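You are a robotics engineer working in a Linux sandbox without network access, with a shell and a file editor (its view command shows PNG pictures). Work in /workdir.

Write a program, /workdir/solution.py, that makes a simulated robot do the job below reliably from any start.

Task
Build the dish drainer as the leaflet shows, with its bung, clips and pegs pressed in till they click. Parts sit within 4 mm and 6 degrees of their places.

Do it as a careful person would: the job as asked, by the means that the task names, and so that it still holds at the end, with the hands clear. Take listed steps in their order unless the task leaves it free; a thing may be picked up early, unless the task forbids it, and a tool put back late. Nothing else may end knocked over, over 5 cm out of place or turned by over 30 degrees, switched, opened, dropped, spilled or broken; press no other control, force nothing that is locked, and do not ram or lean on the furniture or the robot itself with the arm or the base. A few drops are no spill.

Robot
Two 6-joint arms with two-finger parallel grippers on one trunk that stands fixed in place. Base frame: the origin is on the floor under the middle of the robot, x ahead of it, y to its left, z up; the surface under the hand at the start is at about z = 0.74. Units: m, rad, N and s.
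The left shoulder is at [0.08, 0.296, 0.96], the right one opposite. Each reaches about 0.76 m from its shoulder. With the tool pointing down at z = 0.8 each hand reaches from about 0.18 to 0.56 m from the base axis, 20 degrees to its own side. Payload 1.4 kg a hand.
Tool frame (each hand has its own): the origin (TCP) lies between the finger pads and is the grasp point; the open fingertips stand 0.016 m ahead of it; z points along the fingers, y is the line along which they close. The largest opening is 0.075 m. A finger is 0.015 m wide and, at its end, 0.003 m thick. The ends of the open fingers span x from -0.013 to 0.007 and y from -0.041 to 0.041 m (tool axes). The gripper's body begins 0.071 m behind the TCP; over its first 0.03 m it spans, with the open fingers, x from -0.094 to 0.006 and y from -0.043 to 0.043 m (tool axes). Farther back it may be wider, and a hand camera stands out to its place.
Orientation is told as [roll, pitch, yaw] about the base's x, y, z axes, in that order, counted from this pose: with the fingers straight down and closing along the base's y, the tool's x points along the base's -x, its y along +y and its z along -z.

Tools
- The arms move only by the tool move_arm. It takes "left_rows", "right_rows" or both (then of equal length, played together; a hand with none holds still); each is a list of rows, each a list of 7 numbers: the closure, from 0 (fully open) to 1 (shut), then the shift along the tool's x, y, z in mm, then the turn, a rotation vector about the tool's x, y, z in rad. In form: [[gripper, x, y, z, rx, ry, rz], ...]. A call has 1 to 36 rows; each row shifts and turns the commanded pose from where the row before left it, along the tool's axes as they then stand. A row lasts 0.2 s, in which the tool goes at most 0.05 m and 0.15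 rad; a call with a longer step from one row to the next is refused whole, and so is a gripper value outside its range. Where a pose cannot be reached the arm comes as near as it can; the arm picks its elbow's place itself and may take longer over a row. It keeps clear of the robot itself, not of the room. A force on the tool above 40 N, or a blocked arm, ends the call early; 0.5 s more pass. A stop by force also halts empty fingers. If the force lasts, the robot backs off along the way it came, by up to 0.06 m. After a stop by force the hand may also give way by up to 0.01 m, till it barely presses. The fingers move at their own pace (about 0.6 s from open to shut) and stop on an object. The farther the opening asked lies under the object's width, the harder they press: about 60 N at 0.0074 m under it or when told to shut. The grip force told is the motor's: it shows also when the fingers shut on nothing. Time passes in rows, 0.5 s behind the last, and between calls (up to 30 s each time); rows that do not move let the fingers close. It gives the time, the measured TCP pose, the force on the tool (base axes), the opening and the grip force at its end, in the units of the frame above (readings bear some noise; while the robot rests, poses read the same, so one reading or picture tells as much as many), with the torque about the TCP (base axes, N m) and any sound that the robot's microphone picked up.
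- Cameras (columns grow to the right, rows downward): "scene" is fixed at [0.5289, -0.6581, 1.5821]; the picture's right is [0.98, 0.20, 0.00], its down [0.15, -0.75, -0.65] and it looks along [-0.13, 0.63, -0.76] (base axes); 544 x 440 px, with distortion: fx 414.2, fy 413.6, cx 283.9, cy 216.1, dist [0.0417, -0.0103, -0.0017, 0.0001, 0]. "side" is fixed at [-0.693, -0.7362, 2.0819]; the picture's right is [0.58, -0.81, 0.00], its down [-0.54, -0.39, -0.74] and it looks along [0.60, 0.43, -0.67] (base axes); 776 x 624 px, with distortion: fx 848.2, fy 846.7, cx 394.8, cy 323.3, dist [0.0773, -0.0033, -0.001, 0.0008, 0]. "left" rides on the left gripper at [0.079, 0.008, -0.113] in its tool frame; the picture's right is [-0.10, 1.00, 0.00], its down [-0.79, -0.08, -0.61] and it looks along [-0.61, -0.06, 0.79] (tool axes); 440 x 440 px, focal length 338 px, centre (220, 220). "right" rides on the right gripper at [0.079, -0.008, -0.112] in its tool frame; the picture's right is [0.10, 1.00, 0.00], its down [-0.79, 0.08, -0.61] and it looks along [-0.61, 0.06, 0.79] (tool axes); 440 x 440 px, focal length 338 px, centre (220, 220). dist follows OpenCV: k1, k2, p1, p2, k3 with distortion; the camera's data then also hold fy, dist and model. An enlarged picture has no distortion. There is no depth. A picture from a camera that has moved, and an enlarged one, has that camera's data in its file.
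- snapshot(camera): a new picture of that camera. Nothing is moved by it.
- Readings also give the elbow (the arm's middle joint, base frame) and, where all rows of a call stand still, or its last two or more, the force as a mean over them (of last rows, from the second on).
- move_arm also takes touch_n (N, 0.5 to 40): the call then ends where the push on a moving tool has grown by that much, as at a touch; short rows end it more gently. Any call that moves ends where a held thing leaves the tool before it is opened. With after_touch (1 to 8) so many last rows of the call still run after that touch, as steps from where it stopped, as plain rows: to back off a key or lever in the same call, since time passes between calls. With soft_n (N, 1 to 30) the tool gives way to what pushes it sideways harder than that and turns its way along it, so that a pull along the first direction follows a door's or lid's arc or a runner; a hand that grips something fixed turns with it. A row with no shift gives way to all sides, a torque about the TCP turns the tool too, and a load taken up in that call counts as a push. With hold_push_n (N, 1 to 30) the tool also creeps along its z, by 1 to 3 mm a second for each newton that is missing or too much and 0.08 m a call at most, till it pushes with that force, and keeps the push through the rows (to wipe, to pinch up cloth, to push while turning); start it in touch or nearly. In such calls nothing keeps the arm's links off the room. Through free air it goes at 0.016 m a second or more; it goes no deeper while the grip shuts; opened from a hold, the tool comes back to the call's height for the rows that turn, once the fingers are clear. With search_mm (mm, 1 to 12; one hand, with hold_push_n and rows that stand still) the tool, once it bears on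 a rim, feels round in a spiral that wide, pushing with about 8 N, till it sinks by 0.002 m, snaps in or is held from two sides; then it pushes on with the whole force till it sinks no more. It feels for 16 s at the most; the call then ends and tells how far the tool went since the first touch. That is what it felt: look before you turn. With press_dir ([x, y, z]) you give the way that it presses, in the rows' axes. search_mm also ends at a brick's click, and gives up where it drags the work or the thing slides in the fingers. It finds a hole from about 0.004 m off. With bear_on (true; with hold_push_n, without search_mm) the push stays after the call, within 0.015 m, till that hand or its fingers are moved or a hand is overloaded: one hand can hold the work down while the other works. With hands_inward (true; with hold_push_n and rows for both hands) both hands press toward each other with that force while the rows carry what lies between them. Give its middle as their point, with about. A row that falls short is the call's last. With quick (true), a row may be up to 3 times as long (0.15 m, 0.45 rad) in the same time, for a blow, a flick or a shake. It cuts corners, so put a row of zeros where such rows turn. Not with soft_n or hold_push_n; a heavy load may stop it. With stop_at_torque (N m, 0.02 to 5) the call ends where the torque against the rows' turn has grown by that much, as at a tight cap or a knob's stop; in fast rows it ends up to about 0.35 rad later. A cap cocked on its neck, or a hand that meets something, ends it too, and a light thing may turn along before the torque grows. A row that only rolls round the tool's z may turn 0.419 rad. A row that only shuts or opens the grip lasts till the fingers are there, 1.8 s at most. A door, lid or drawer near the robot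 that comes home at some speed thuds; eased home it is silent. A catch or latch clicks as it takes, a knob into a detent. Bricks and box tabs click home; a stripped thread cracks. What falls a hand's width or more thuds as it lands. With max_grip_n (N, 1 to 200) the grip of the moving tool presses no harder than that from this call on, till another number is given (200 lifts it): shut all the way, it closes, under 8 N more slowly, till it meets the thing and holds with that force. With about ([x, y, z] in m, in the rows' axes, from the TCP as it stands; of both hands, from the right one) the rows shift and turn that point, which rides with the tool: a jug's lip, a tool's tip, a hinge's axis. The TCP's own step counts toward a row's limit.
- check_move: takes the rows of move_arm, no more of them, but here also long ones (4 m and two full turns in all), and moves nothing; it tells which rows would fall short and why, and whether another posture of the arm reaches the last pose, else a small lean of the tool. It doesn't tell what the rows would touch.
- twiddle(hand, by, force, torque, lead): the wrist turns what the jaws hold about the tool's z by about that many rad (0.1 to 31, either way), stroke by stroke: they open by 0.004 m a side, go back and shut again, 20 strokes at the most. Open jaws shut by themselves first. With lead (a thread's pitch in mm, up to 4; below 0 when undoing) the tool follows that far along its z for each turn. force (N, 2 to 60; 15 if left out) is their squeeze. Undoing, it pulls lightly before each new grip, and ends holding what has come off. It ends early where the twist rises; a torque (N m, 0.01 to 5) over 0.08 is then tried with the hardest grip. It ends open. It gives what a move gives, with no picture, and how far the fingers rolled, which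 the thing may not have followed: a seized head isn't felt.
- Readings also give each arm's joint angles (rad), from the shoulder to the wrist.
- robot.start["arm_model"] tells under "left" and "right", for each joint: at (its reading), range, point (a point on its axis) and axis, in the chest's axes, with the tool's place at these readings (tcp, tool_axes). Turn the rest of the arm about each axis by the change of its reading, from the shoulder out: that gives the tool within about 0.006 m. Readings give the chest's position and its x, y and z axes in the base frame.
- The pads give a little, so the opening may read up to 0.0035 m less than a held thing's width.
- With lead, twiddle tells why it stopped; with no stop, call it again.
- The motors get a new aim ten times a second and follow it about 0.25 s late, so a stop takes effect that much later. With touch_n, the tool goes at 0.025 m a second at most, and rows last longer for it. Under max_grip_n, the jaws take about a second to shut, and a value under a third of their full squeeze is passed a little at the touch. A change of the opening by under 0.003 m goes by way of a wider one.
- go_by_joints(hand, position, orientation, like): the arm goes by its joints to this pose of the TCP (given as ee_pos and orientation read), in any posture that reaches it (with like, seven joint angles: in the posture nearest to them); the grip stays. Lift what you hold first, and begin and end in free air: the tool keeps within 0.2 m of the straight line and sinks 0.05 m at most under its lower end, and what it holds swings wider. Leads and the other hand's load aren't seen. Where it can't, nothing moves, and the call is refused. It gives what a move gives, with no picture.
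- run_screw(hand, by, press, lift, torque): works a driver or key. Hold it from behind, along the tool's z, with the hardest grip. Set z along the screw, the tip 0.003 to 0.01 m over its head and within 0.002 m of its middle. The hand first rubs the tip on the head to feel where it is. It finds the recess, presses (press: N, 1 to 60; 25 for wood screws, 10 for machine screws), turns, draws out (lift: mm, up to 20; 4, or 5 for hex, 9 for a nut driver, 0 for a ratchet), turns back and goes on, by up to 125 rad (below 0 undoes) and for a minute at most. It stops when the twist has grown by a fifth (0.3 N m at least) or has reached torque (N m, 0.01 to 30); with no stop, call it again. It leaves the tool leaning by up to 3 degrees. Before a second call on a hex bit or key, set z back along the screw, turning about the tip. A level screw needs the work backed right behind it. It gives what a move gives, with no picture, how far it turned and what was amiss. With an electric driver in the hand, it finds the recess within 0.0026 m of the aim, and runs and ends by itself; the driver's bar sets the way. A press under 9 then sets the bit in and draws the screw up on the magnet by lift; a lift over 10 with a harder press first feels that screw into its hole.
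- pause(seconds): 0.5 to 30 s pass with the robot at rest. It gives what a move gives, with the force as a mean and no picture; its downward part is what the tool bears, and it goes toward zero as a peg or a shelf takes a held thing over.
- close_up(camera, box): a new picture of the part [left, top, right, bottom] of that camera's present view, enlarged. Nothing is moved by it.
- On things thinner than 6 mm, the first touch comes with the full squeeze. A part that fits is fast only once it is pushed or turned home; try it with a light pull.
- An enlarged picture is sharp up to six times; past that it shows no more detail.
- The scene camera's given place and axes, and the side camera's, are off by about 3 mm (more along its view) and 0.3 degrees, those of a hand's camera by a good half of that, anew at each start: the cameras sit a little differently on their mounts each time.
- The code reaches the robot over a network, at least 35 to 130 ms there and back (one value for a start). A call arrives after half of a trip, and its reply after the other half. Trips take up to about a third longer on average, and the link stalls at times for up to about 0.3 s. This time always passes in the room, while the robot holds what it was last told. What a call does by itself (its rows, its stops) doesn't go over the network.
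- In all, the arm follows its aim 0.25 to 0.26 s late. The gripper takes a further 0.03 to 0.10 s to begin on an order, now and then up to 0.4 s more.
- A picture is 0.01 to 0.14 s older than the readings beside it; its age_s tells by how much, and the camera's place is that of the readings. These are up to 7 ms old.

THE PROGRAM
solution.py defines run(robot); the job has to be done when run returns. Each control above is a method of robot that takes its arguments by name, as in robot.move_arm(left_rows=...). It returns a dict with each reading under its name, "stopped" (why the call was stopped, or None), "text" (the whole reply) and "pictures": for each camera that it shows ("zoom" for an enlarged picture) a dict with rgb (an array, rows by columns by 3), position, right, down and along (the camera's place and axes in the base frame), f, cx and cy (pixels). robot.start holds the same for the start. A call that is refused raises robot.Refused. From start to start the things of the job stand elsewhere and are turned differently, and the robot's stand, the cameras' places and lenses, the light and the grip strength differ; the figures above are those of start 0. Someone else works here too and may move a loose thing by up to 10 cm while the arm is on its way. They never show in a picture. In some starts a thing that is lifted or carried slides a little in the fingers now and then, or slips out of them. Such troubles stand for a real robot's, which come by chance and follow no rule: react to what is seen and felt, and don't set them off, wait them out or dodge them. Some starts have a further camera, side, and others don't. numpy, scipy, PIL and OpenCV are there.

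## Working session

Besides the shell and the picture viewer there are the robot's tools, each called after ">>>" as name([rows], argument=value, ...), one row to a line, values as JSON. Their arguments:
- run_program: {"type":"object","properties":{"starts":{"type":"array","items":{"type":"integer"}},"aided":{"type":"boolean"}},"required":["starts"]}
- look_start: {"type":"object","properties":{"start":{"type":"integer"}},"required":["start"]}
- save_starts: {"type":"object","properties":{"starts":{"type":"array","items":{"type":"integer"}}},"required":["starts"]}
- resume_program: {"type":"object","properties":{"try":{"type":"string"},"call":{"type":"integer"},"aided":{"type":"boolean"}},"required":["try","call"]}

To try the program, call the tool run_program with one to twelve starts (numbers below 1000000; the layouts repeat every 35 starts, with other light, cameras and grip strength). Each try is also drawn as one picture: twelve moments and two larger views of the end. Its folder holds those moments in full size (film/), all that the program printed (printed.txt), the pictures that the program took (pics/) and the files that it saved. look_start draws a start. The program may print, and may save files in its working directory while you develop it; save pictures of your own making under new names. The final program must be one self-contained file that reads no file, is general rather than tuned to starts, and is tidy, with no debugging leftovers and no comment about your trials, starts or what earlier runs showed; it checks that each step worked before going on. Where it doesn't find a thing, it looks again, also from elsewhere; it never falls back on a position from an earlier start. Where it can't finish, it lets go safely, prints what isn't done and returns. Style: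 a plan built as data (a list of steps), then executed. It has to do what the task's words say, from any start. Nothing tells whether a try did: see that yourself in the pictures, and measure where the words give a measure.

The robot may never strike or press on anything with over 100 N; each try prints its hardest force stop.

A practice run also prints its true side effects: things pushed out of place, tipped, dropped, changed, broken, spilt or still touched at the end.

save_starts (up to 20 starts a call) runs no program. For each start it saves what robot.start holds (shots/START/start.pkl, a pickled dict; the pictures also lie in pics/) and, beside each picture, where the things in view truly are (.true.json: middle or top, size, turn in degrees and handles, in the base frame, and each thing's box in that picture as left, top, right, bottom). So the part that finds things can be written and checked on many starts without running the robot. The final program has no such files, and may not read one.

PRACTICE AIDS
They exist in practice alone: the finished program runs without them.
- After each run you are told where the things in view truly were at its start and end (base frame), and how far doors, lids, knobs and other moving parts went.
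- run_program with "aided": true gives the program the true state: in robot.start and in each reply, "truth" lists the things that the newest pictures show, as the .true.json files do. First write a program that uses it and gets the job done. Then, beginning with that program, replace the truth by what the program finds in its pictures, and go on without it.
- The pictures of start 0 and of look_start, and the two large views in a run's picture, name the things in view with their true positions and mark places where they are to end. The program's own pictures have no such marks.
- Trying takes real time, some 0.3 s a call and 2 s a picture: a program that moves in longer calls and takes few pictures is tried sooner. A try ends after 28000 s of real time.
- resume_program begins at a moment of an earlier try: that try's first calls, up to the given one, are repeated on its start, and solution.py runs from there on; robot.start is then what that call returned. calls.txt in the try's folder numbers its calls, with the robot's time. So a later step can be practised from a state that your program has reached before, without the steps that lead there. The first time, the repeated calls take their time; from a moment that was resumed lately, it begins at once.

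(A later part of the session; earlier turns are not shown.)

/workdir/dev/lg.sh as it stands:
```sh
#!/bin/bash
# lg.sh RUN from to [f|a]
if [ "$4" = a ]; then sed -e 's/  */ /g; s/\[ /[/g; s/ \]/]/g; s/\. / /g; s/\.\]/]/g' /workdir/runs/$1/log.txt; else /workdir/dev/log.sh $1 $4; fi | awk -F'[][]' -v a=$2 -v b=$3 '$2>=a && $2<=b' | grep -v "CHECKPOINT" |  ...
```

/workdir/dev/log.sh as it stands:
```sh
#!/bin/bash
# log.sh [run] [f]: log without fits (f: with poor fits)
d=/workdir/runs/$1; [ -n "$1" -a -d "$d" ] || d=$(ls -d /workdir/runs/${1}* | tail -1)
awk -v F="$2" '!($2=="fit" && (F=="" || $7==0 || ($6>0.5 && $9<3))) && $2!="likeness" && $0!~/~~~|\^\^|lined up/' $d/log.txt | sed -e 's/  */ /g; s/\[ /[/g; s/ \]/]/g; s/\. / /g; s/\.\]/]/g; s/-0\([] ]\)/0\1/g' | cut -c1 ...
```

```bash
cd /workdir; bash dev/lg.sh 042_start60 528 1039 | cut -c1-110 | grep -a "=====\|TROUBLE\|confirm.*True\|>>\|in hand\|left \|closed" | head -70; cat src/h_space.py
```

```text
[531] left True 2.3 5.8 [-0.8 -1.6 1.9] [0.1 4.4 -0.5]
[550] ===== long_clip0 right cost 2.6 [-20 0 18] lean 4 
[557] closed gap 13.4 60.3 [-0.6 -0.3 1] [0.5 0.5 0.1]
[559] in hand [0.8 0.2 -1.7] [0 -0.1 0] gap 13.4
[584] in hand [3.6 -0.1 -10.9] [0 4 -0.3] gap 13.4
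[615] in hand [3.9 0 -11.6] [0 4 -0.6] gap 13.4
[645] in hand [3.9 0 -11.7] [0 3.8 -0.5] gap 13.4
[664] in hand [4 0 -11.3] [-0.1 3.2 -0.4] gap 13.4
[664] TROUBLE the long clip does not go in
[676] left True 2.8 0.6 [-2.7 -0.7 0.1] [-0.2 0.5 0.2]
[695] ===== long_clip0 left cost 2.8 [-20 0 18] lean 1 
[703] closed gap 14.0 59.5 [-0.1 -1.8 0] [0 0.1 -0.2]
[705] in hand [-0.3 0.3 -0.8] [0 -1.2 -0.6] gap 14.0
[708] TROUBLE out of reach
[719] left True 1.0 3.5 [0 -0.5 0.9] [0.9 2.8 0.5]
[724] ===== long_clip0 right cost 4.9 [0 0 17] lean 3 relay
[731] closed gap 13.5 60.2 [0.9 0.8 -0.3] [-0.3 0.3 0.2]
[733] in hand [-0.6 0.3 -0.6] [0 0.3 0] gap 13.5
[744] left True 0.4 5.4 [0.1 -0.2 1.7] [-0.7 4.1 -0.2]
[744] ===== long_clip0 left cost 1.9 [0 0 17] lean 16 
[752] closed gap 13.5 60.1 [1.4 -0.2 -0.2] [0 0.2 0.3]
[754] in hand [-1.5 0.1 0.3] [0 -0.3 0] gap 13.5
[760] >> ['stopped in row 7 (left hand): the force on the tool passed its limit at 40 N (the readings are from
[781] in hand [-4.9 -0.1 -7.4] [0 25.7 -0.5] gap 13.7
[783] TROUBLE out of reach
[800] left True 0.6 2.8 [0.2 0.2 0.8] [0.1 2.2 -0.4]
[805] ===== long_clip0 right cost 5.3 [0 0 17] lean 2 relay
[812] closed gap 13.4 60.2 [1.5 1.1 0.5] [-0.1 0.2 0]
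[814] in hand [-1.6 0 -0.5] [0 -0.3 0] gap 13.4
[825] left True 0.6 4.8 [0.1 -0.6 1.5] [-0.6 3.7 0]
[825] ===== long_clip0 right cost 2.2 [0 0 17] lean 6 
[833] closed gap 13.6 59.7 [1 -0.2 0.6] [-0.2 0.1 -0.3]
[835] in hand [-0.8 0.2 -1.7] [0 0.9 0] gap 13.6
[858] in hand [0.5 0.1 -6.6] [-0.1 3.4 -0.1] gap 13.6
[890] in hand [0.9 0.1 -7] [-0.2 2.8 -0.1] gap 13.6
[913] in hand [1 0.1 -6.7] [-0.2 2 -0.1] gap 13.6
[937] in hand [1.1 0 -6.8] [-0.2 1.7 -0.1] gap 13.6
[937] TROUBLE the long clip does not go in
[950] left True 3.2 0.6 [-2.7 -0.8 0.1] [-0.3 0.5 0.9]
[969] ===== long_clip0 right cost 5.9 [0 0 17] lean 1 relay
[976] closed gap 13.2 59.9 [-0.6 1.4 0.4] [-0.3 0 -0.1]
[978] in hand [0 0 -0.8] [0 -0.4 0.1] gap 13.2
[989] left True 1.7 4.7 [0.2 1.4 1.5] [0.4 3.6 -0.3]
[989] ===== long_clip0 left cost 2.8 [-20 0 18] lean 26 
[997] closed gap 14.0 60.2 [-0.6 -1.6 -0.2] [0.9 -0.5 -0.4]
[999] in hand [0.4 0 -0.1] [0 0.8 0] gap 14.0
[1025] in hand [-7 0 -1.9] [-0.2 55.7 -0.4] gap 13.8
[1027] TROUBLE out of reach
[1038] left True 1.0 2.5 [0.5 0.7 0.7] [-0.2 1.9 0.3]

# ---------------------------------------------------------------- keeping clear

class Space:
    """What one arm has to keep clear of."""

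    SPARE = np.array([0, 0, 4, 4, 0, 5, 5]) * MM  # beyond the fingers' clearance, for each piece of Arm.body
    TRANSIT = 22 * MM
    SLIDE = 35 * MM  # how far a load may slide down in the fingers on the way

    def __init__(self, cell, arm, ignoring=(), also=(), least=2 * MM):
        self.arm, self.floor, self.least, self.random = arm, cell.table.place[2, 3], least, cell.random
        self.mishaps = [tool for unlucky, tool in cell.mishaps if unlucky is arm]
        other = cell.other(arm)
        scene = [(t.shape, t.place) for t in cell.things if t not in ignoring and t is not arm.held] + [*cell.room, *also]
        scene += other.body(other.hand.q, other.gap) if other not in ignoring else []
        points = np.vstack([apply(place, shape.skin) for shape, place in scene])
        self.points = np.asfortranarray(points[np.argsort(points[:, 1])])

    def gaps(self, shape, places, within, tips=0.0):
        """How near a shape comes to anything, at each of its poses."""
        corners = apply(places, shape.corners)
        lows, highs = corners.min(1), corners.max(1)
        out = np.minimum(within, (lows[:, 2] - self.floor + tips) * (1 + 2 * (tips > 0)))
        low, high = lows.min(0) - within, highs.max(0) + within
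        strip = self.points[slice(*np.searchsorted(self.points[:, 1], [low[1], high[1]]))]
        near = np.asfortranarray(strip[boxed(strip, low, high)])
        for i, place in enumerate(places if len(near) else ()):
            mine = near[boxed(near, lows[i] - within, highs[i] + within)]
            if len(mine):
                out[i] = min(out[i], shape.distance((mine - place[:3, 3]) @ place[:3, :3], within).min())
        return out

    def clearance(self, postures, gap, within, load=None, least=-1.0, tips=0.0):
        """The same for the whole arm and a load (shape, pose in the tool's axes); gives up once under `least`."""
        body = self.arm.body(postures, gap)
        pieces = [(shape, places, spare) for (shape, places), spare in zip(body, self.SPARE)]
        del pieces[4]
        if load:
            pieces.insert(0, (load[0], body[2][1] @ load[1], 0))
        out = np.full(len(postures), within)
        for shape, places, spare in pieces:
            out = np.minimum(out, self.gaps(shape, places, within + spare, tips * (shape in FINGERS.values())) - spare)
            if (out < least).any():
                return out
        return np.minimum(out, self.arm.leeway(postures, gap, within))

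    def upward(self, q, gap, load, height):
        """Postures from this one straight up, till the hand and its load are so high over the table."""
        tool = self.arm.hand.pose_at(q)
        lowest = min(tool[2, 3] - 0.016, *(apply(tool @ load[1], load[0].corners)[:, 2] if load else [9]))
        postures = self.arm.straight(tool, shifted(tool, Z * max(0, self.floor + height - lowest)))[::3]
        if len(postures) < 2:
            return [q]
        postures = postures + q - postures[0]
        clear = self.clearance(postures, gap, self.TRANSIT, load)
        return list(postures[np.minimum.accumulate(clear >= clear[0] - MM)])

    def route(self, goal, gap, load=None):
        """Postures that lead the arm from where it is to a goal: up, across and down."""
        tried = []
        for height in (0.115 + self.SLIDE * bool(load), 0.19, 0.25):
            up, down = self.upward(self.arm.goal, gap, load, height), self.upward(goal, gap, load, height)[::-1]
            margin, across = self.across(up[-1], down[0], gap, load, patience=80 * len(tried))
            tried.append((margin, up[1:] + across + down[1:]))
            if margin > -2 * MM:
                break
        margin, way = max(tried, key=lambda t: t[0])
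        if margin < -10 * MM:
            raise Trouble("no free way for the %s arm" % self.arm.name)
        return way

    def across(self, start, goal, gap, load, patience):
        """Postures from one to another, rising as far as needed, and by how much they keep their distance."""
        kinematics = self.arm.kinematics
        ends = np.array([start, goal])

        def loaded(postures, least=-1.0):
            return self.clearance(postures, gap, self.TRANSIT, load, least)

        def slid(postures, _=None):
            return self.gaps(load[0], shifted(self.arm.hand.pose_at(postures) @ load[1], -Z * self.SLIDE), self.TRANSIT)

        checks = [(check, check(ends), wanted, weight) for check, wanted, weight in
                  [(loaded, self.TRANSIT - MM, 1), (slid, 10 * MM, 0.4)][:1 + bool(load)]]

        def raised(q, share):
            return q + share * np.array([0, 0.1 - q[1], 1.7 - q[2], 1.25 - q[3], np.pi / 2 - q[4], 0])

        def worst(way):
            legs = []
            for a, b in zip(way, way[1:]):
                tools = kinematics.forward(np.array([a, b]))
                count = (distance(*tools) + 0.12 * angle(*tools) + 0.1 * abs(b - a).max()) / (15 * MM)
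                legs.append(np.linspace(a, b, int(count) + 2)[1:])
            postures = np.vstack(legs)
            tools = kinematics.forward(postures)
            away, margins = np.array([distance(tools, end) for end in kinematics.forward(ends)]), []
            for check, at_ends, wanted, weight in checks:
                need = np.minimum(wanted, (at_ends[:, None] - 2 * MM + 0.15 * away).min(0))
                margins.append(weight * (check(postures, need - 12 * MM) - need).min())
            return min(margins[0], max(margins[-1], -8 * MM))

        shares = sorted(itertools.product((0, 0.2, 0.45, 0.7, 1), repeat=2), key=lambda s: sum(s) + max(s))
        tried = []
        for a, b in shares:
            way = [start, raised(start, a), raised(goal, b), goal]
            tried.append((worst(way), way[1:]))
            if tried[-1][0] >= 0:
                break
        margin, way = max(tried, key=lambda t: t[0])
        for _ in range(patience):
            if margin > -MM:
                break
            stops = way[:2] + self.random.normal(0, 0.25, (2, 6)) * self.random.uniform(0, 1, (2, 1)) ** 2
            changed = worst([start, *stops, goal]) if kinematics.room(stops).min() > 0.1 else -1
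            if changed > margin:
                margin, way = changed, [*stops, goal]
        return margin, way
```

```bash
cd /workdir && df -h . | tail -1 && wc -l src/*.py && ls runs | tail -30
```

```text
/dev/vda        252G   58G   24G  72% /
   201 src/a_math.py
   104 src/b_geom.py
    96 src/c_parts.py
   129 src/c_qkinds.py
   255 src/d_vision.py
    98 src/d_wfind.py
   156 src/e_belief.py
   206 src/f_arm.py
   276 src/g_cell.py
   119 src/h_space.py
   231 src/i_survey.py
    92 src/j_grasp.py
    52 src/k_plan.py
   169 src/k_rmoves.py
   295 src/l_hands.py
    89 src/l_mcheck.py
   151 src/m_job.py
  2719 total
037_start25
037_start40
037_start42
037_start44
037_start46
037_start52
037_start54
037_start57
037_start61
037_start64
037_start66
038_start14
038_start25
038_start52
038_start57
039_start25
040_start57
041_start52
042_start35
042_start36
042_start37
042_start38
042_start39
042_start49
042_start55
042_start60
042_start65
042_start75
042_start92
042_start99
```

```bash
cd /workdir && cat src/l_hands.py
```

```text
# ---------------------------------------------------------------- taking things and putting them in place

class Lost(Trouble):
    """A thing is not where it was believed to be."""

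    def __init__(self, thing, where):
        super().__init__("the %s is not %s" % (thing.kind.name, where))
        self.thing = thing


class Jammed(Trouble):
    """A part has missed its seat time after time."""

    def __init__(self, arm):
        super().__init__("the %s does not go in" % arm.held.kind.name)
        self.arm = arm


class Stranded(Trouble):
    """No way is seen to take a part to its seat."""


class Slid(Trouble):
    """A part is still held, but not as before."""


def posture(arm, tool):
    postures, room = arm.hand.joints_for(tool[None])
    if room[0] < 0.01:
        raise Trouble("out of the %s arm's reach" % arm.name)
    return postures[0]


def grasp(cell, thing, hold):
    """Close the fingers on a thing, looking at it on the way."""
    arm, grip, planned = hold.arm, hold.grip, thing.middle
    cell.attempt = arm, hold.tool(thing.place)
    arm.set_gap(hold.opening)
    travel(cell, arm, posture(arm, hold.tool(thing.place, Access.HOVER)))
    thing.loosen(thing.looseness(1.5, 1))
    if not cell.look(arm.camera, [thing], tries=3):
        raise Lost(thing, "where it was")
    if np.linalg.norm(thing.middle - planned) > 9 * MM and not hold.aloft:
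        raise Trouble("the %s has to be taken another way" % thing.kind.name)
    tool = hold.tool(thing.place)
    tips = min(apply(place, shape.corners)[:, 2].min() for shape, place in arm.gripper(tool, hold.opening)[:2])
    short = max(0, cell.table.place[2, 3] - tips) / -hold.way(tool)[2]
    arm.settle(hold.tool(thing.place, 28 * MM), hold.way(tool))
    for _ in range(3):
        arm.glide(hold.tool(thing.place, short), pace=8 * MM, kept=0.8, learn=0.5)
        cell.look(arm.camera, [thing], tries=3)
        say('at grip',tw(difference(arm.hand.place,hold.tool(thing.place,short))),'short %.1f'%(short*1e3))  #D
        if distance(arm.hand.place, hold.tool(thing.place, short)) < (1.3 if short else 2.5) * MM:
            break
    if short > MM or thing.corners[:, 2].max() < tips + 4 * MM:  # the fingers have to get right down, and can once nearly shut
        arm.set_gap(grip.width + 5 * MM)
        arm.push(-Z * 1.5, hold.tool(thing.place), 5)
    arm.set_gap(0)
    say('closed gap %.1f'%(arm.gap*1e3),arm.reply[arm.name+'_grasp_force'],tw(difference(arm.hand.place,hold.tool(thing.place))))  #D
    if not -4.5 * MM < arm.gap - grip.width < 2 * MM + grip.width * abs(grip.skew) / 2:
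        arm.set_gap(hold.opening)
        raise Lost(thing, "gripped")
    tool = nudged(grip.place, difference(hold.tool(thing.place), arm.hand.place) * [1, 0, 1, 0, 1, 0])
    thing.reset(arm.hand, inverse(tool), np.zeros((6, 6)))
    thing.pinned = thing.kind.axis is Y or any(grip is other for other in thing.kind.grips)
    unsure = 6 if thing.pinned else 3 + 0.6 * abs(grip.skew) / DEG
    thing.loosen(thing.looseness(np.array([1.5, 5, 1.5]), np.array([unsure, 1.5 if thing.pinned else 4, unsure])))
    arm.held, arm.grip, arm.dropped = thing, grip, False


def check_hold(cell, arm):
    """Measure how a part lies in the fingers, in which it may have slid or turned."""
    thing, before = arm.held, arm.held.local
    if arm.empty or not (cell.look(arm.camera, [thing], tries=3)
                         or any(cell.refind(camera, thing, 9, 14) for camera in (arm.camera, *cell.cameras))):
        raise Lost(thing, "in the hand")
    if distance(before, thing.local) > 5 * MM or angle(before, thing.local) > 5 * DEG:
        if any(cell.refind(camera, thing, 9, 7, margin=0.2) for camera in cell.cameras):
            cell.look(arm.camera, [thing])
    say('in hand',tw(difference(arm.grip.place,inverse(arm.held.local))),'gap %.1f'%(arm.gap*1e3))  #D


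def pick(cell, thing, hold):
    """Take a thing and lift it clear of what it stood in."""
    grasp(cell, thing, hold)
    hold.arm.shift(Z * (thing.kind.sunk + 20 * MM), pace=8 * MM, learn=0)
    check_hold(cell, hold.arm)


def hand_over(cell, place, give, take):
    giver, thing = give.arm, give.arm.held
    travel(cell, giver, posture(giver, give.tool(place)))
    check_hold(cell, giver)
    grasp(cell, thing, replace(take, twin=inverse(give.twin) @ take.twin))
    giver.set_gap(give.opening)
    giver.held = None
    giver.shift(-giver.hand.place[:3, 2] * Access.HOVER, pace=10 * MM)
    thing.loosen(thing.looseness(1, 1))
    check_hold(cell, take.arm)


class Placing:
    """Puts the part that an arm holds into a step's seat."""

    def __init__(self, cell, arm, step):
        self.cell, self.arm, self.step, self.thing, self.kind = cell, arm, step, arm.held, arm.held.kind
        grip = replace(arm.grip, place=inverse(self.thing.local))
        space = Space(cell, arm, [cell.other(arm)], least=-MM)
        self.hold = Access(space, self.kind, step.place(cell), [grip], seat=not step.on_table).hold(0)
        if not self.hold:
            raise Trouble("no way to seat the %s as it is held" % self.kind.name)

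    def st(self,n): say(n,tw(self.misfit),'F',self.arm.force)  #D

    def tool(self, height, twist=np.zeros(6)):
        """The tool's pose with the part above its seat, and shifted and tilted by a twist."""
        return nudged(self.step.place(self.cell), twist + np.r_[Z * height, 0, 0, 0]) @ self.hold.twin @ inverse(self.thing.local)

    @property
    def misfit(self):
        """How far the part is off its seat: a twist in the seat's axes."""
        return difference(self.step.place(self.cell), self.thing.place @ inverse(self.hold.twin))

    def watch(self, sure=0.45 * MM):
        """Measure the part and what is to carry it, with one camera after another till both are known well enough."""
        cell, step, thing, seen = self.cell, self.step, self.thing, []
        points = np.vstack([thing.corners, apply(step.place(cell), thing.shape.frame)])
        points = np.vstack([points + d * 0.04 for d in (X, -X, Y, -Y)])
        witnesses = [] if step.on_table else list(dict.fromkeys([step.stand or cell.tray, *step.carriers(cell)]))
        if self.arm.held:
            thing.loosen(thing.looseness(0.5, 0.6))
        for camera in (self.arm.camera, *cell.cameras):
            seen += cell.look(camera, witnesses + [thing], points)
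            doubt = max(np.diag(cell.belief.doubt(thing, carrier)[1])[:2].max() for carrier in step.carriers(cell))
            placed = step.on_table or any(witness in seen for witness in witnesses)
            if thing in seen and placed and (np.sqrt(doubt) < sure or step.on_table or camera is not self.arm.camera):
                break
        if not placed:
            raise Lost(witnesses[0], "where it was")
        return thing in seen

    def line_up(self, twist, within):
        """Bring the part to just above its seat, judged by the cameras."""
        dip = abs(twist[[4, 3]]) @ self.kind.shape.high[:2]
        for attempt in range(4):
            self.arm.settle(self.tool(self.step.depth + 5 * MM + max(dip, 2 * MM), twist), -Z)
            if not self.watch():
                check_hold(self.cell, self.arm)
                raise Slid("the %s has moved in the fingers" % self.kind.name)
            self.st('line up')  #D
            if abs(self.misfit - twist)[:2].max() < within + 0.2 * MM * attempt:
                break

    @property
    def caught(self):
        """Whether the part has dipped far enough into its seat."""
        return self.misfit[2] < self.step.depth - self.kind.bite

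    def lower(self, height):
        self.arm.shift(-Z * (self.arm.hand.pose_at(self.arm.goal) - self.tool(height))[2, 3], pace=4 * MM, kept=0.9, learn=0)

    def drop_in(self):
        self.line_up(np.zeros(6), 3 * MM if self.step.on_table or self.step.stand is self.cell.tray else 0.7 * MM)
        if self.step.depth > 15 * MM:
            self.lower(self.step.depth - self.kind.bite - 6 * MM)
            if not self.caught:
                return
        self.lower(0)
        self.arm.push(-Z * 4)

    def slant_in(self):
        """Let one edge dip in first, draw it against the seat's wall, and right the part there."""
        arm, kind, depth, (ways, twists) = self.arm, self.kind, self.step.depth, zip(*self.kind.slants())
        postures, room = arm.hand.joints_for(np.array([self.tool(depth, twist) for twist in twists]))
        clear = Space(self.cell, arm).clearance(postures, arm.gap, 8 * MM)
        outward = np.sign(np.array(ways)[:, 1] * self.step.hosts[0].seat[1, 3]) if kind.straddles else 0
        best = np.argmax(np.minimum(room / 0.15, clear / (8 * MM)) * (1 + 0.4 * outward) + 0.01 * room)
        twist, draw = twists[best], self.step.place(self.cell)[:3, :3] @ ways[best] * kind.draw
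        self.line_up(twist, 1.0 * MM)
        arm.glide(self.tool(depth - MM, twist), pace=3 * MM, kept=0.9, learn=0)
        arm.push(-Z * 2)
        self.st('rest')  #D
        arm.push(draw - Z * 2, self.tool(depth - MM, twist * [0, 0, 0, 1, 1, 1]), 5)
        self.st('drawn')  #D
        arm.push(0.75 * draw - Z * (0 if kind.straddles else 3), self.tool(depth - kind.bite), 6)
        self.st('righted')  #D
        if kind.straddles:
            if outward[best] < 0:
                arm.push(-0.75 * draw, rows=8)
            self.set_upright(depth - kind.bite)
        if depth > 30 * MM:
            arm.push(-Z * 3, rows=6)
            self.st('eased')  #D
            if not self.caught:
                return
        arm.push(-Z * 4, self.tool(0, self.upright), 4 + int(depth / (6 * MM)))

    @property
    def upright(self):
        """The twist from a clip's seat to where that seat is when its side does not lean."""
        return difference(self.step.place(self.cell), self.step.plumb(self.cell)) * [0, 1, 0, 1, 0, 0] * self.kind.straddles

    def set_upright(self, height):
        """With a clip's legs astride a side, bring that side upright: a leaning one jams the rods."""
        self.arm.push(np.zeros(3), self.tool(height, self.upright), 5)
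        for attempt in range(3):
            self.arm.hand.moved(self.arm.hand.q, 0.3)
            self.cell.sway(1)
            self.watch(sure=1)
            self.st('upright'); say(tw(self.misfit-self.upright))  #D
            if (abs(self.misfit - self.upright)[:2] < np.array([0.7, 1.0]) * MM).all():
                break
            self.arm.glide(self.tool(height, self.upright), pace=3 * MM, kept=0.9, learn=0.5)

    def seat(self):
        """Gives whether the part has gone home."""
        arm, step, robot = self.arm, self.step, self.cell.robot
        self.cell.attempt = arm, self.tool(0)
        travel(self.cell, arm, posture(arm, self.tool(step.depth + 20 * MM)))
        robot.clicked, tight = False, (self.kind.straddles or self.kind.name == "divider") and not step.stand
        for attempt in range(4):
            self.thing.loosen(self.thing.looseness(0.3, 0.3))
            self.watch(sure=0)
            checkpoint(self.cell,'lined up')  #D
            self.slant_in() if tight or (attempt and not step.on_table) else self.drop_in()
            self.st('down')  #D
            for force in (8, 12, 16, 21, 27) if step.clicks else ():
                if robot.clicked or abs(self.misfit[:2]).max() > 7 * MM or (force > 8 and self.misfit[2] > max(step.depth - 4 * MM, 4.5 * MM)):
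                    break
                arm.push(-Z * force)
                self.st('push %d'%force)  #D
            sunk = self.misfit[2] < 3.5 * MM
            arm.push(-Z * 1.5, rows=4)
            self.cell.sway(0.5 * bool(step.hosts))
            if robot.clicked if step.clicks else sunk and self.looks_home():
                return True
            arm.shift(Z * max(4 * MM, step.depth + 12 * MM - self.misfit[2]), pace=6 * MM, learn=0)
            self.thing.loosen(self.thing.looseness(1, 2))
            check_hold(self.cell, arm)
        return False

    @property
    def off(self):
        """How far the worse end of the part is from its place, at the seat's mouth: sideways, and above it."""
        foot = self.kind.foot + Z * max(0, self.step.depth - 21 * MM)
        ends = apply(inverse(self.step.place(self.cell)) @ self.thing.place @ inverse(self.hold.twin), foot) - foot
        return np.linalg.norm(ends[:, :2], axis=1).max(), ends[:, 2].max()

    def looks_home(self):
        """Whether the cameras agree with the arm that the part is down, for it may have given way in the fingers."""
        self.thing.loosen(self.thing.looseness(0.7, 1.5))
        self.arm.hand.moved(self.arm.hand.q, 0.5)
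        seen = self.watch(sure=0.6 * MM)
        self.st('home? %s %.1f %.1f'%(seen,self.off[0]*1e3,self.off[1]*1e3))  #D
        return self.step.on_table or not seen or (self.off[0] < (7 if self.step.stand else 3.5) * MM and self.off[1] < 3 * MM)

    def let_go(self):
        """Gives whether the part then sits in its seat."""
        cell, arm, thing, step = self.cell, self.arm, self.thing, self.step
        carrier = step.carriers(cell)[0]
        arm.set_gap(min(self.hold.opening, arm.grip.width + 11 * MM))
        arm.held = None
        thing.reset(carrier, inverse(carrier.place) @ step.place(cell) @ self.hold.twin, np.zeros((6, 6)))
        arm.shift(-self.hold.way(arm.hand.place) * Access.HOVER, pace=8 * MM, learn=0)
        thing.fitted = step.clicks and cell.robot.clicked
        thing.loosen(thing.looseness(*(0.4, 0.4) if thing.fitted else (2, 2)))
        seen = self.watch(sure=0) or thing.fitted or any(cell.refind(camera, thing, 7, 8) for camera in (*cell.cameras, arm.camera))
        self.st('left %s %.1f %.1f'%(seen,self.off[0]*1e3,self.off[1]*1e3))  #D
        seated = thing.fitted or step.stand or max(self.off) < 4 * MM
        thing.rename(inverse(self.hold.twin))
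        if len(step.hosts) > 1:
            thing.hand_to(cell.tray)
        if not seen:
            raise Lost(thing, "where it was put")
        return seated


def put(cell, arm, step):
    """Seat what an arm holds, and let go of it."""
    for _ in range(3):
        try:
            placing = Placing(cell, arm, step)
            home = placing.seat()
            break
        except Slid:
            home = False
    if not home:
        raise Jammed(arm)
    if not placing.let_go():
        raise Trouble("the %s is not in its seat" % step.part)
    if not step.stand:
        play = spread(np.array([0.5, 1.5 if step.part == "rod" else 0.4, 0.4]), np.array([1, 0.2, 0.3]))
        carrier = step.carriers(cell)[0]
        cell.belief.learn(placing.thing, carrier, inverse(carrier.place) @ step.place(cell), np.linalg.inv(play))
```

```bash
cd /workdir && cat src/m_job.py src/l_mcheck.py
```

```text
# ---------------------------------------------------------------- carrying out the plan

def fetch(cell, step, later):
    """Take a part for a step. Gives the arm that then holds it, and the seat or stop that it is bound for."""
    planner = Planner(cell, step, later)
    move = planner.move() or planner.clearing() or Planner(cell, step, later, least=-MM).move() or planner.nearer()
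    if not move:
        raise Stranded("no %s is within reach" % step.part)
    thing, arm = move.thing, move.take.arm
    last = move.put.tool(move.goal.place(cell)) if move.put else level(0.35, 0, TABLE_Z) @ pose(turn=FINGERS_DOWN)
    say('=====',tag(thing),arm.name,'cost %.1f'%move.cost,((move.take.grip.place@PAD)[:3,3]*1e3).round(),'lean %.0f'%(np.arccos(-move.take.tool(thing.place)[2,2])/DEG),'relay' if move.goal is not step else 'handover' if move.meeting else '')  #D
    park(cell, cell.other(arm), [move.take.tool(thing.place), move.meeting[1].tool(move.meeting[0]) if move.meeting else last])
    pick(cell, thing, move.take)
    if not move.put:
        raise Lost(thing, "held fit to be seated")
    if move.meeting:
        hand_over(cell, *move.meeting)
        park(cell, arm, [last])
    return move.put.arm, move.goal


def advance(cell, step, later):
    """Bring a part to a step's seat, or to where the other hand can take it on."""
    arm, goal, cell.attempt = next((arm for arm in cell.arms if arm.held), None), step, None
    if arm:
        check_hold(cell, arm)
        park(cell, cell.other(arm), [Placing(cell, arm, step).tool(0)])
    else:
        arm, goal = fetch(cell, step, later)
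    thing = arm.held
    put(cell, arm, goal)
    if goal is step:
        step.thing, thing.fitted = thing, True


def set_aside(cell, arm):
    """Put down what an arm holds: in a free place of its own if it can, else flat on the table."""
    thing, unseen = arm.held, []
    for stop in free_places(cell, thing) + (free_patches(cell, thing)[::4] if thing.kind.stands else []):
        try:
            if stop.stand not in unseen:
                return put(cell, arm, stop)
        except Lost as lost:
            unseen.append(lost.thing)
        except Trouble:
            pass
        if thing in unseen or not arm.held:
            break
    if arm.held and not arm.empty:
        lay_down(cell, arm)
    arm.held, thing.known = None, False


def lay_down(cell, arm):
    """Lower what an arm holds onto a free patch of the table till it touches, and let go."""
    thing, space, found = arm.held, Space(cell, arm), []
    hang = arm.hand.place[2, 3] - thing.corners[:, 2].min()
    for rank, stop in enumerate(free_patches(cell, thing)):
        step = np.r_[(stop.place(cell)[:3, 3] - thing.middle)[:2], space.floor + hang + 0.03 - arm.hand.place[2, 3]]
        tools = np.array([shifted(arm.hand.place, step + Z * rise) for rise in (0, 0.05, -0.05)])
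        postures, room = arm.hand.joints_for(tools)
        if room.min() > 0.05:
            gap = space.gaps(thing.shape, (shifted(tools[0], -Z * 0.025) @ thing.local)[None], 0.05, tips=1.0)[0]
            found.append((gap + space.clearance(postures[:2], arm.gap, 0.03).min() - 0.4 * MM * rank, postures[1]))
    if found:
        travel(cell, arm, max(found, key=lambda patch: patch[0])[1])
    arm.shift(-Z * (arm.hand.place[2, 3] - TABLE_Z), pace=5 * MM, touch_n=6)
    arm.set_gap(min(arm.gap + 0.02, arm.OPEN))
    thing.hand_to(cell.table)


def withdraw(cell, lost=None):
    """Get both hands empty and out of the way."""
    for arm in cell.arms:
        if arm.held and arm.empty:
            arm.held.hand_to(cell.table)
            arm.held.known, arm.held = False, None
        elif arm.held is lost and lost:
            lay_down(cell, arm)
            arm.held = None
        elif arm.held:
            set_aside(cell, arm)
    if lost:
        lost.known = False
    for arm in cell.arms:
        park(cell, arm)


def recover(cell, trouble, part):
    """Clear the hands, and look anew at whatever the trouble puts in doubt."""
    lost = getattr(trouble, "thing", None)
    if lost and not lost.kind.grips:
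        for arm in cell.arms:
            park(cell, arm)
        if follow_fixtures(cell) and any(arm.held and arm.held.kind.name == part for arm in cell.arms):
            return
        lost = None
    withdraw(cell, lost)
    if isinstance(trouble, Stranded):
        recheck(cell, part)
    take_stock(cell, part)
    if isinstance(trouble, Jammed):
        trouble.arm.hand.forget(0.5)
        calibrate(cell, trouble.arm)


def carry_out(cell, step, later):
    """Do one step, trying again after a mishap."""
    pending, count = None, 0
    for _ in range(14):
        try:
            if pending:
                recover(cell, pending, step.part)
            pending = None
            advance(cell, step, later)
        except Trouble as trouble:
            say('TROUBLE',trouble); checkpoint(cell,'trouble')  #D
            pending, count = trouble, count + 1
            cell.mishaps += [cell.attempt] if cell.attempt else []
            if count > 6:
                raise
        checkpoint(cell,'done')  #D
        if step.thing:
            return
    raise Trouble("the %s does not get to its seat" % step.part)


def build(cell, plan):
    for number, step in enumerate(plan):
        if not step.thing:
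            carry_out(cell, step, plan[number + 1:])
            close_catches(cell, plan)
    withdraw(cell)
    straighten(cell, plan)
    close_catches(cell, plan)


def run(robot):
    cell, plan = Cell(robot), leaflet()
    try:
        survey(cell)
        build(cell, plan)
    except Trouble as trouble:
        cell.faults.append(str(trouble))
    try:
        withdraw(cell)
    except Trouble as trouble:
        cell.faults.append("the hands are not clear: %s" % trouble)
    cell.faults += ["%s not fitted" % step.part for step in plan if not step.thing]
    print("Not done: %s." % "; ".join(cell.faults) if cell.faults else "The dish drainer is built.")

# ---------------------------------------------------------------- checking the finished work

def astray(cell, step):
    """How far the middle of a fitted part is from its place on the tray, in the seat's axes."""
    middle = step.thing.shape.middle[None]
    return (apply(inverse(step.plumb(cell)) @ step.thing.place, middle) - middle)[0]


def lean(cell, step):
    """Measure how far a handle stands beside its place because the side under it leans."""
    side = step.hosts[0].thing
    cell.sway(1)
    for camera in cell.cameras:
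        cell.look(camera, [cell.tray, side, step.thing], np.vstack([side.corners, step.thing.corners]))
    say('lean',(astray(cell,step)*1e3).round(1))  #D
    return astray(cell, step)[1]


def reach_for(cell, thing, grips):
    """Bring open fingers round a fitted part. Gives the hold."""
    found = [cheapest(Access(Space(cell, arm, [cell.other(arm)]), thing.kind, thing.place, grips)) for arm in cell.arms]
    if not any(found):
        raise Trouble("the %s is out of reach" % thing.kind.name)
    hold = min(filter(None, found), key=lambda option: option[0])[1]
    arm = hold.arm
    park(cell, cell.other(arm), [hold.tool(thing.place)])
    arm.set_gap(hold.opening)
    travel(cell, arm, posture(arm, hold.tool(thing.place, Access.HOVER)))
    cell.look(arm.camera, [cell.tray, thing], tries=3)
    arm.settle(hold.tool(thing.place, 28 * MM), hold.way(arm.hand.place))
    arm.glide(hold.tool(thing.place), pace=8 * MM, kept=0.8, learn=0.5)
    return hold


def leave(hold):
    hold.arm.set_gap(hold.grip.width + 11 * MM)
    hold.arm.shift(-hold.way(hold.arm.hand.place) * Access.HOVER, pace=8 * MM, learn=0)


def true_up(cell, step):
    """Take a handle lightly between the fingers and set its side upright."""
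    hold = reach_for(cell, step.thing, [grip for grip in step.thing.kind.rough if not grip.skew])
    hold.arm.set_gap(hold.grip.width)
    for _ in range(4):
        off = lean(cell, step)
        if abs(off) < 0.7 * MM:
            break
        hold.arm.shift(-cell.tray.place[:3, 1] * off, pace=2 * MM, kept=0.8, learn=0)
    leave(hold)
    park(cell, hold.arm)


def press_again(cell, step):
    """Take hold of a part where it sits, and press it down till it clicks."""
    hold = reach_for(cell, step.thing, step.thing.kind.grips)
    cell.robot.clicked = False
    hold.arm.set_gap(0)
    for force in (5, 9, 14):
        if not cell.robot.clicked:
            hold.arm.push(-Z * force)
    hold.arm.push(-Z * 1.5, rows=4)
    leave(hold)


def close_catches(cell, plan):
    """If a catch has been heard to give, press the parts near that spot home again."""
    robot, clicked = cell.robot, [step for step in plan if step.clicks and step.thing]
    if robot.catches >= len(clicked):
        return
    clicked.sort(key=lambda step: np.linalg.norm(step.thing.corners[:, None] - robot.popped_at, axis=2).min())
    for step in clicked[:4]:
        with suppress(Trouble):
            say('press again',tag(step.thing))  #D
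            press_again(cell, step)
        if robot.catches >= len(clicked):
            return
    robot.catches = len(clicked)
    cell.faults.append("a catch may have come open")


def straighten(cell, plan):
    """The sides have play in their slots, and stay as they were last pushed."""
    handles = [step for step in plan if step.part == "handle clip" and step.thing]
    for _ in range(6):
        worst = max(handles, key=lambda step: abs(lean(cell, step)), default=None)
        if not worst or abs(astray(cell, worst)[1]) < 1.6 * MM:
            return
        true_up(cell, worst)
```

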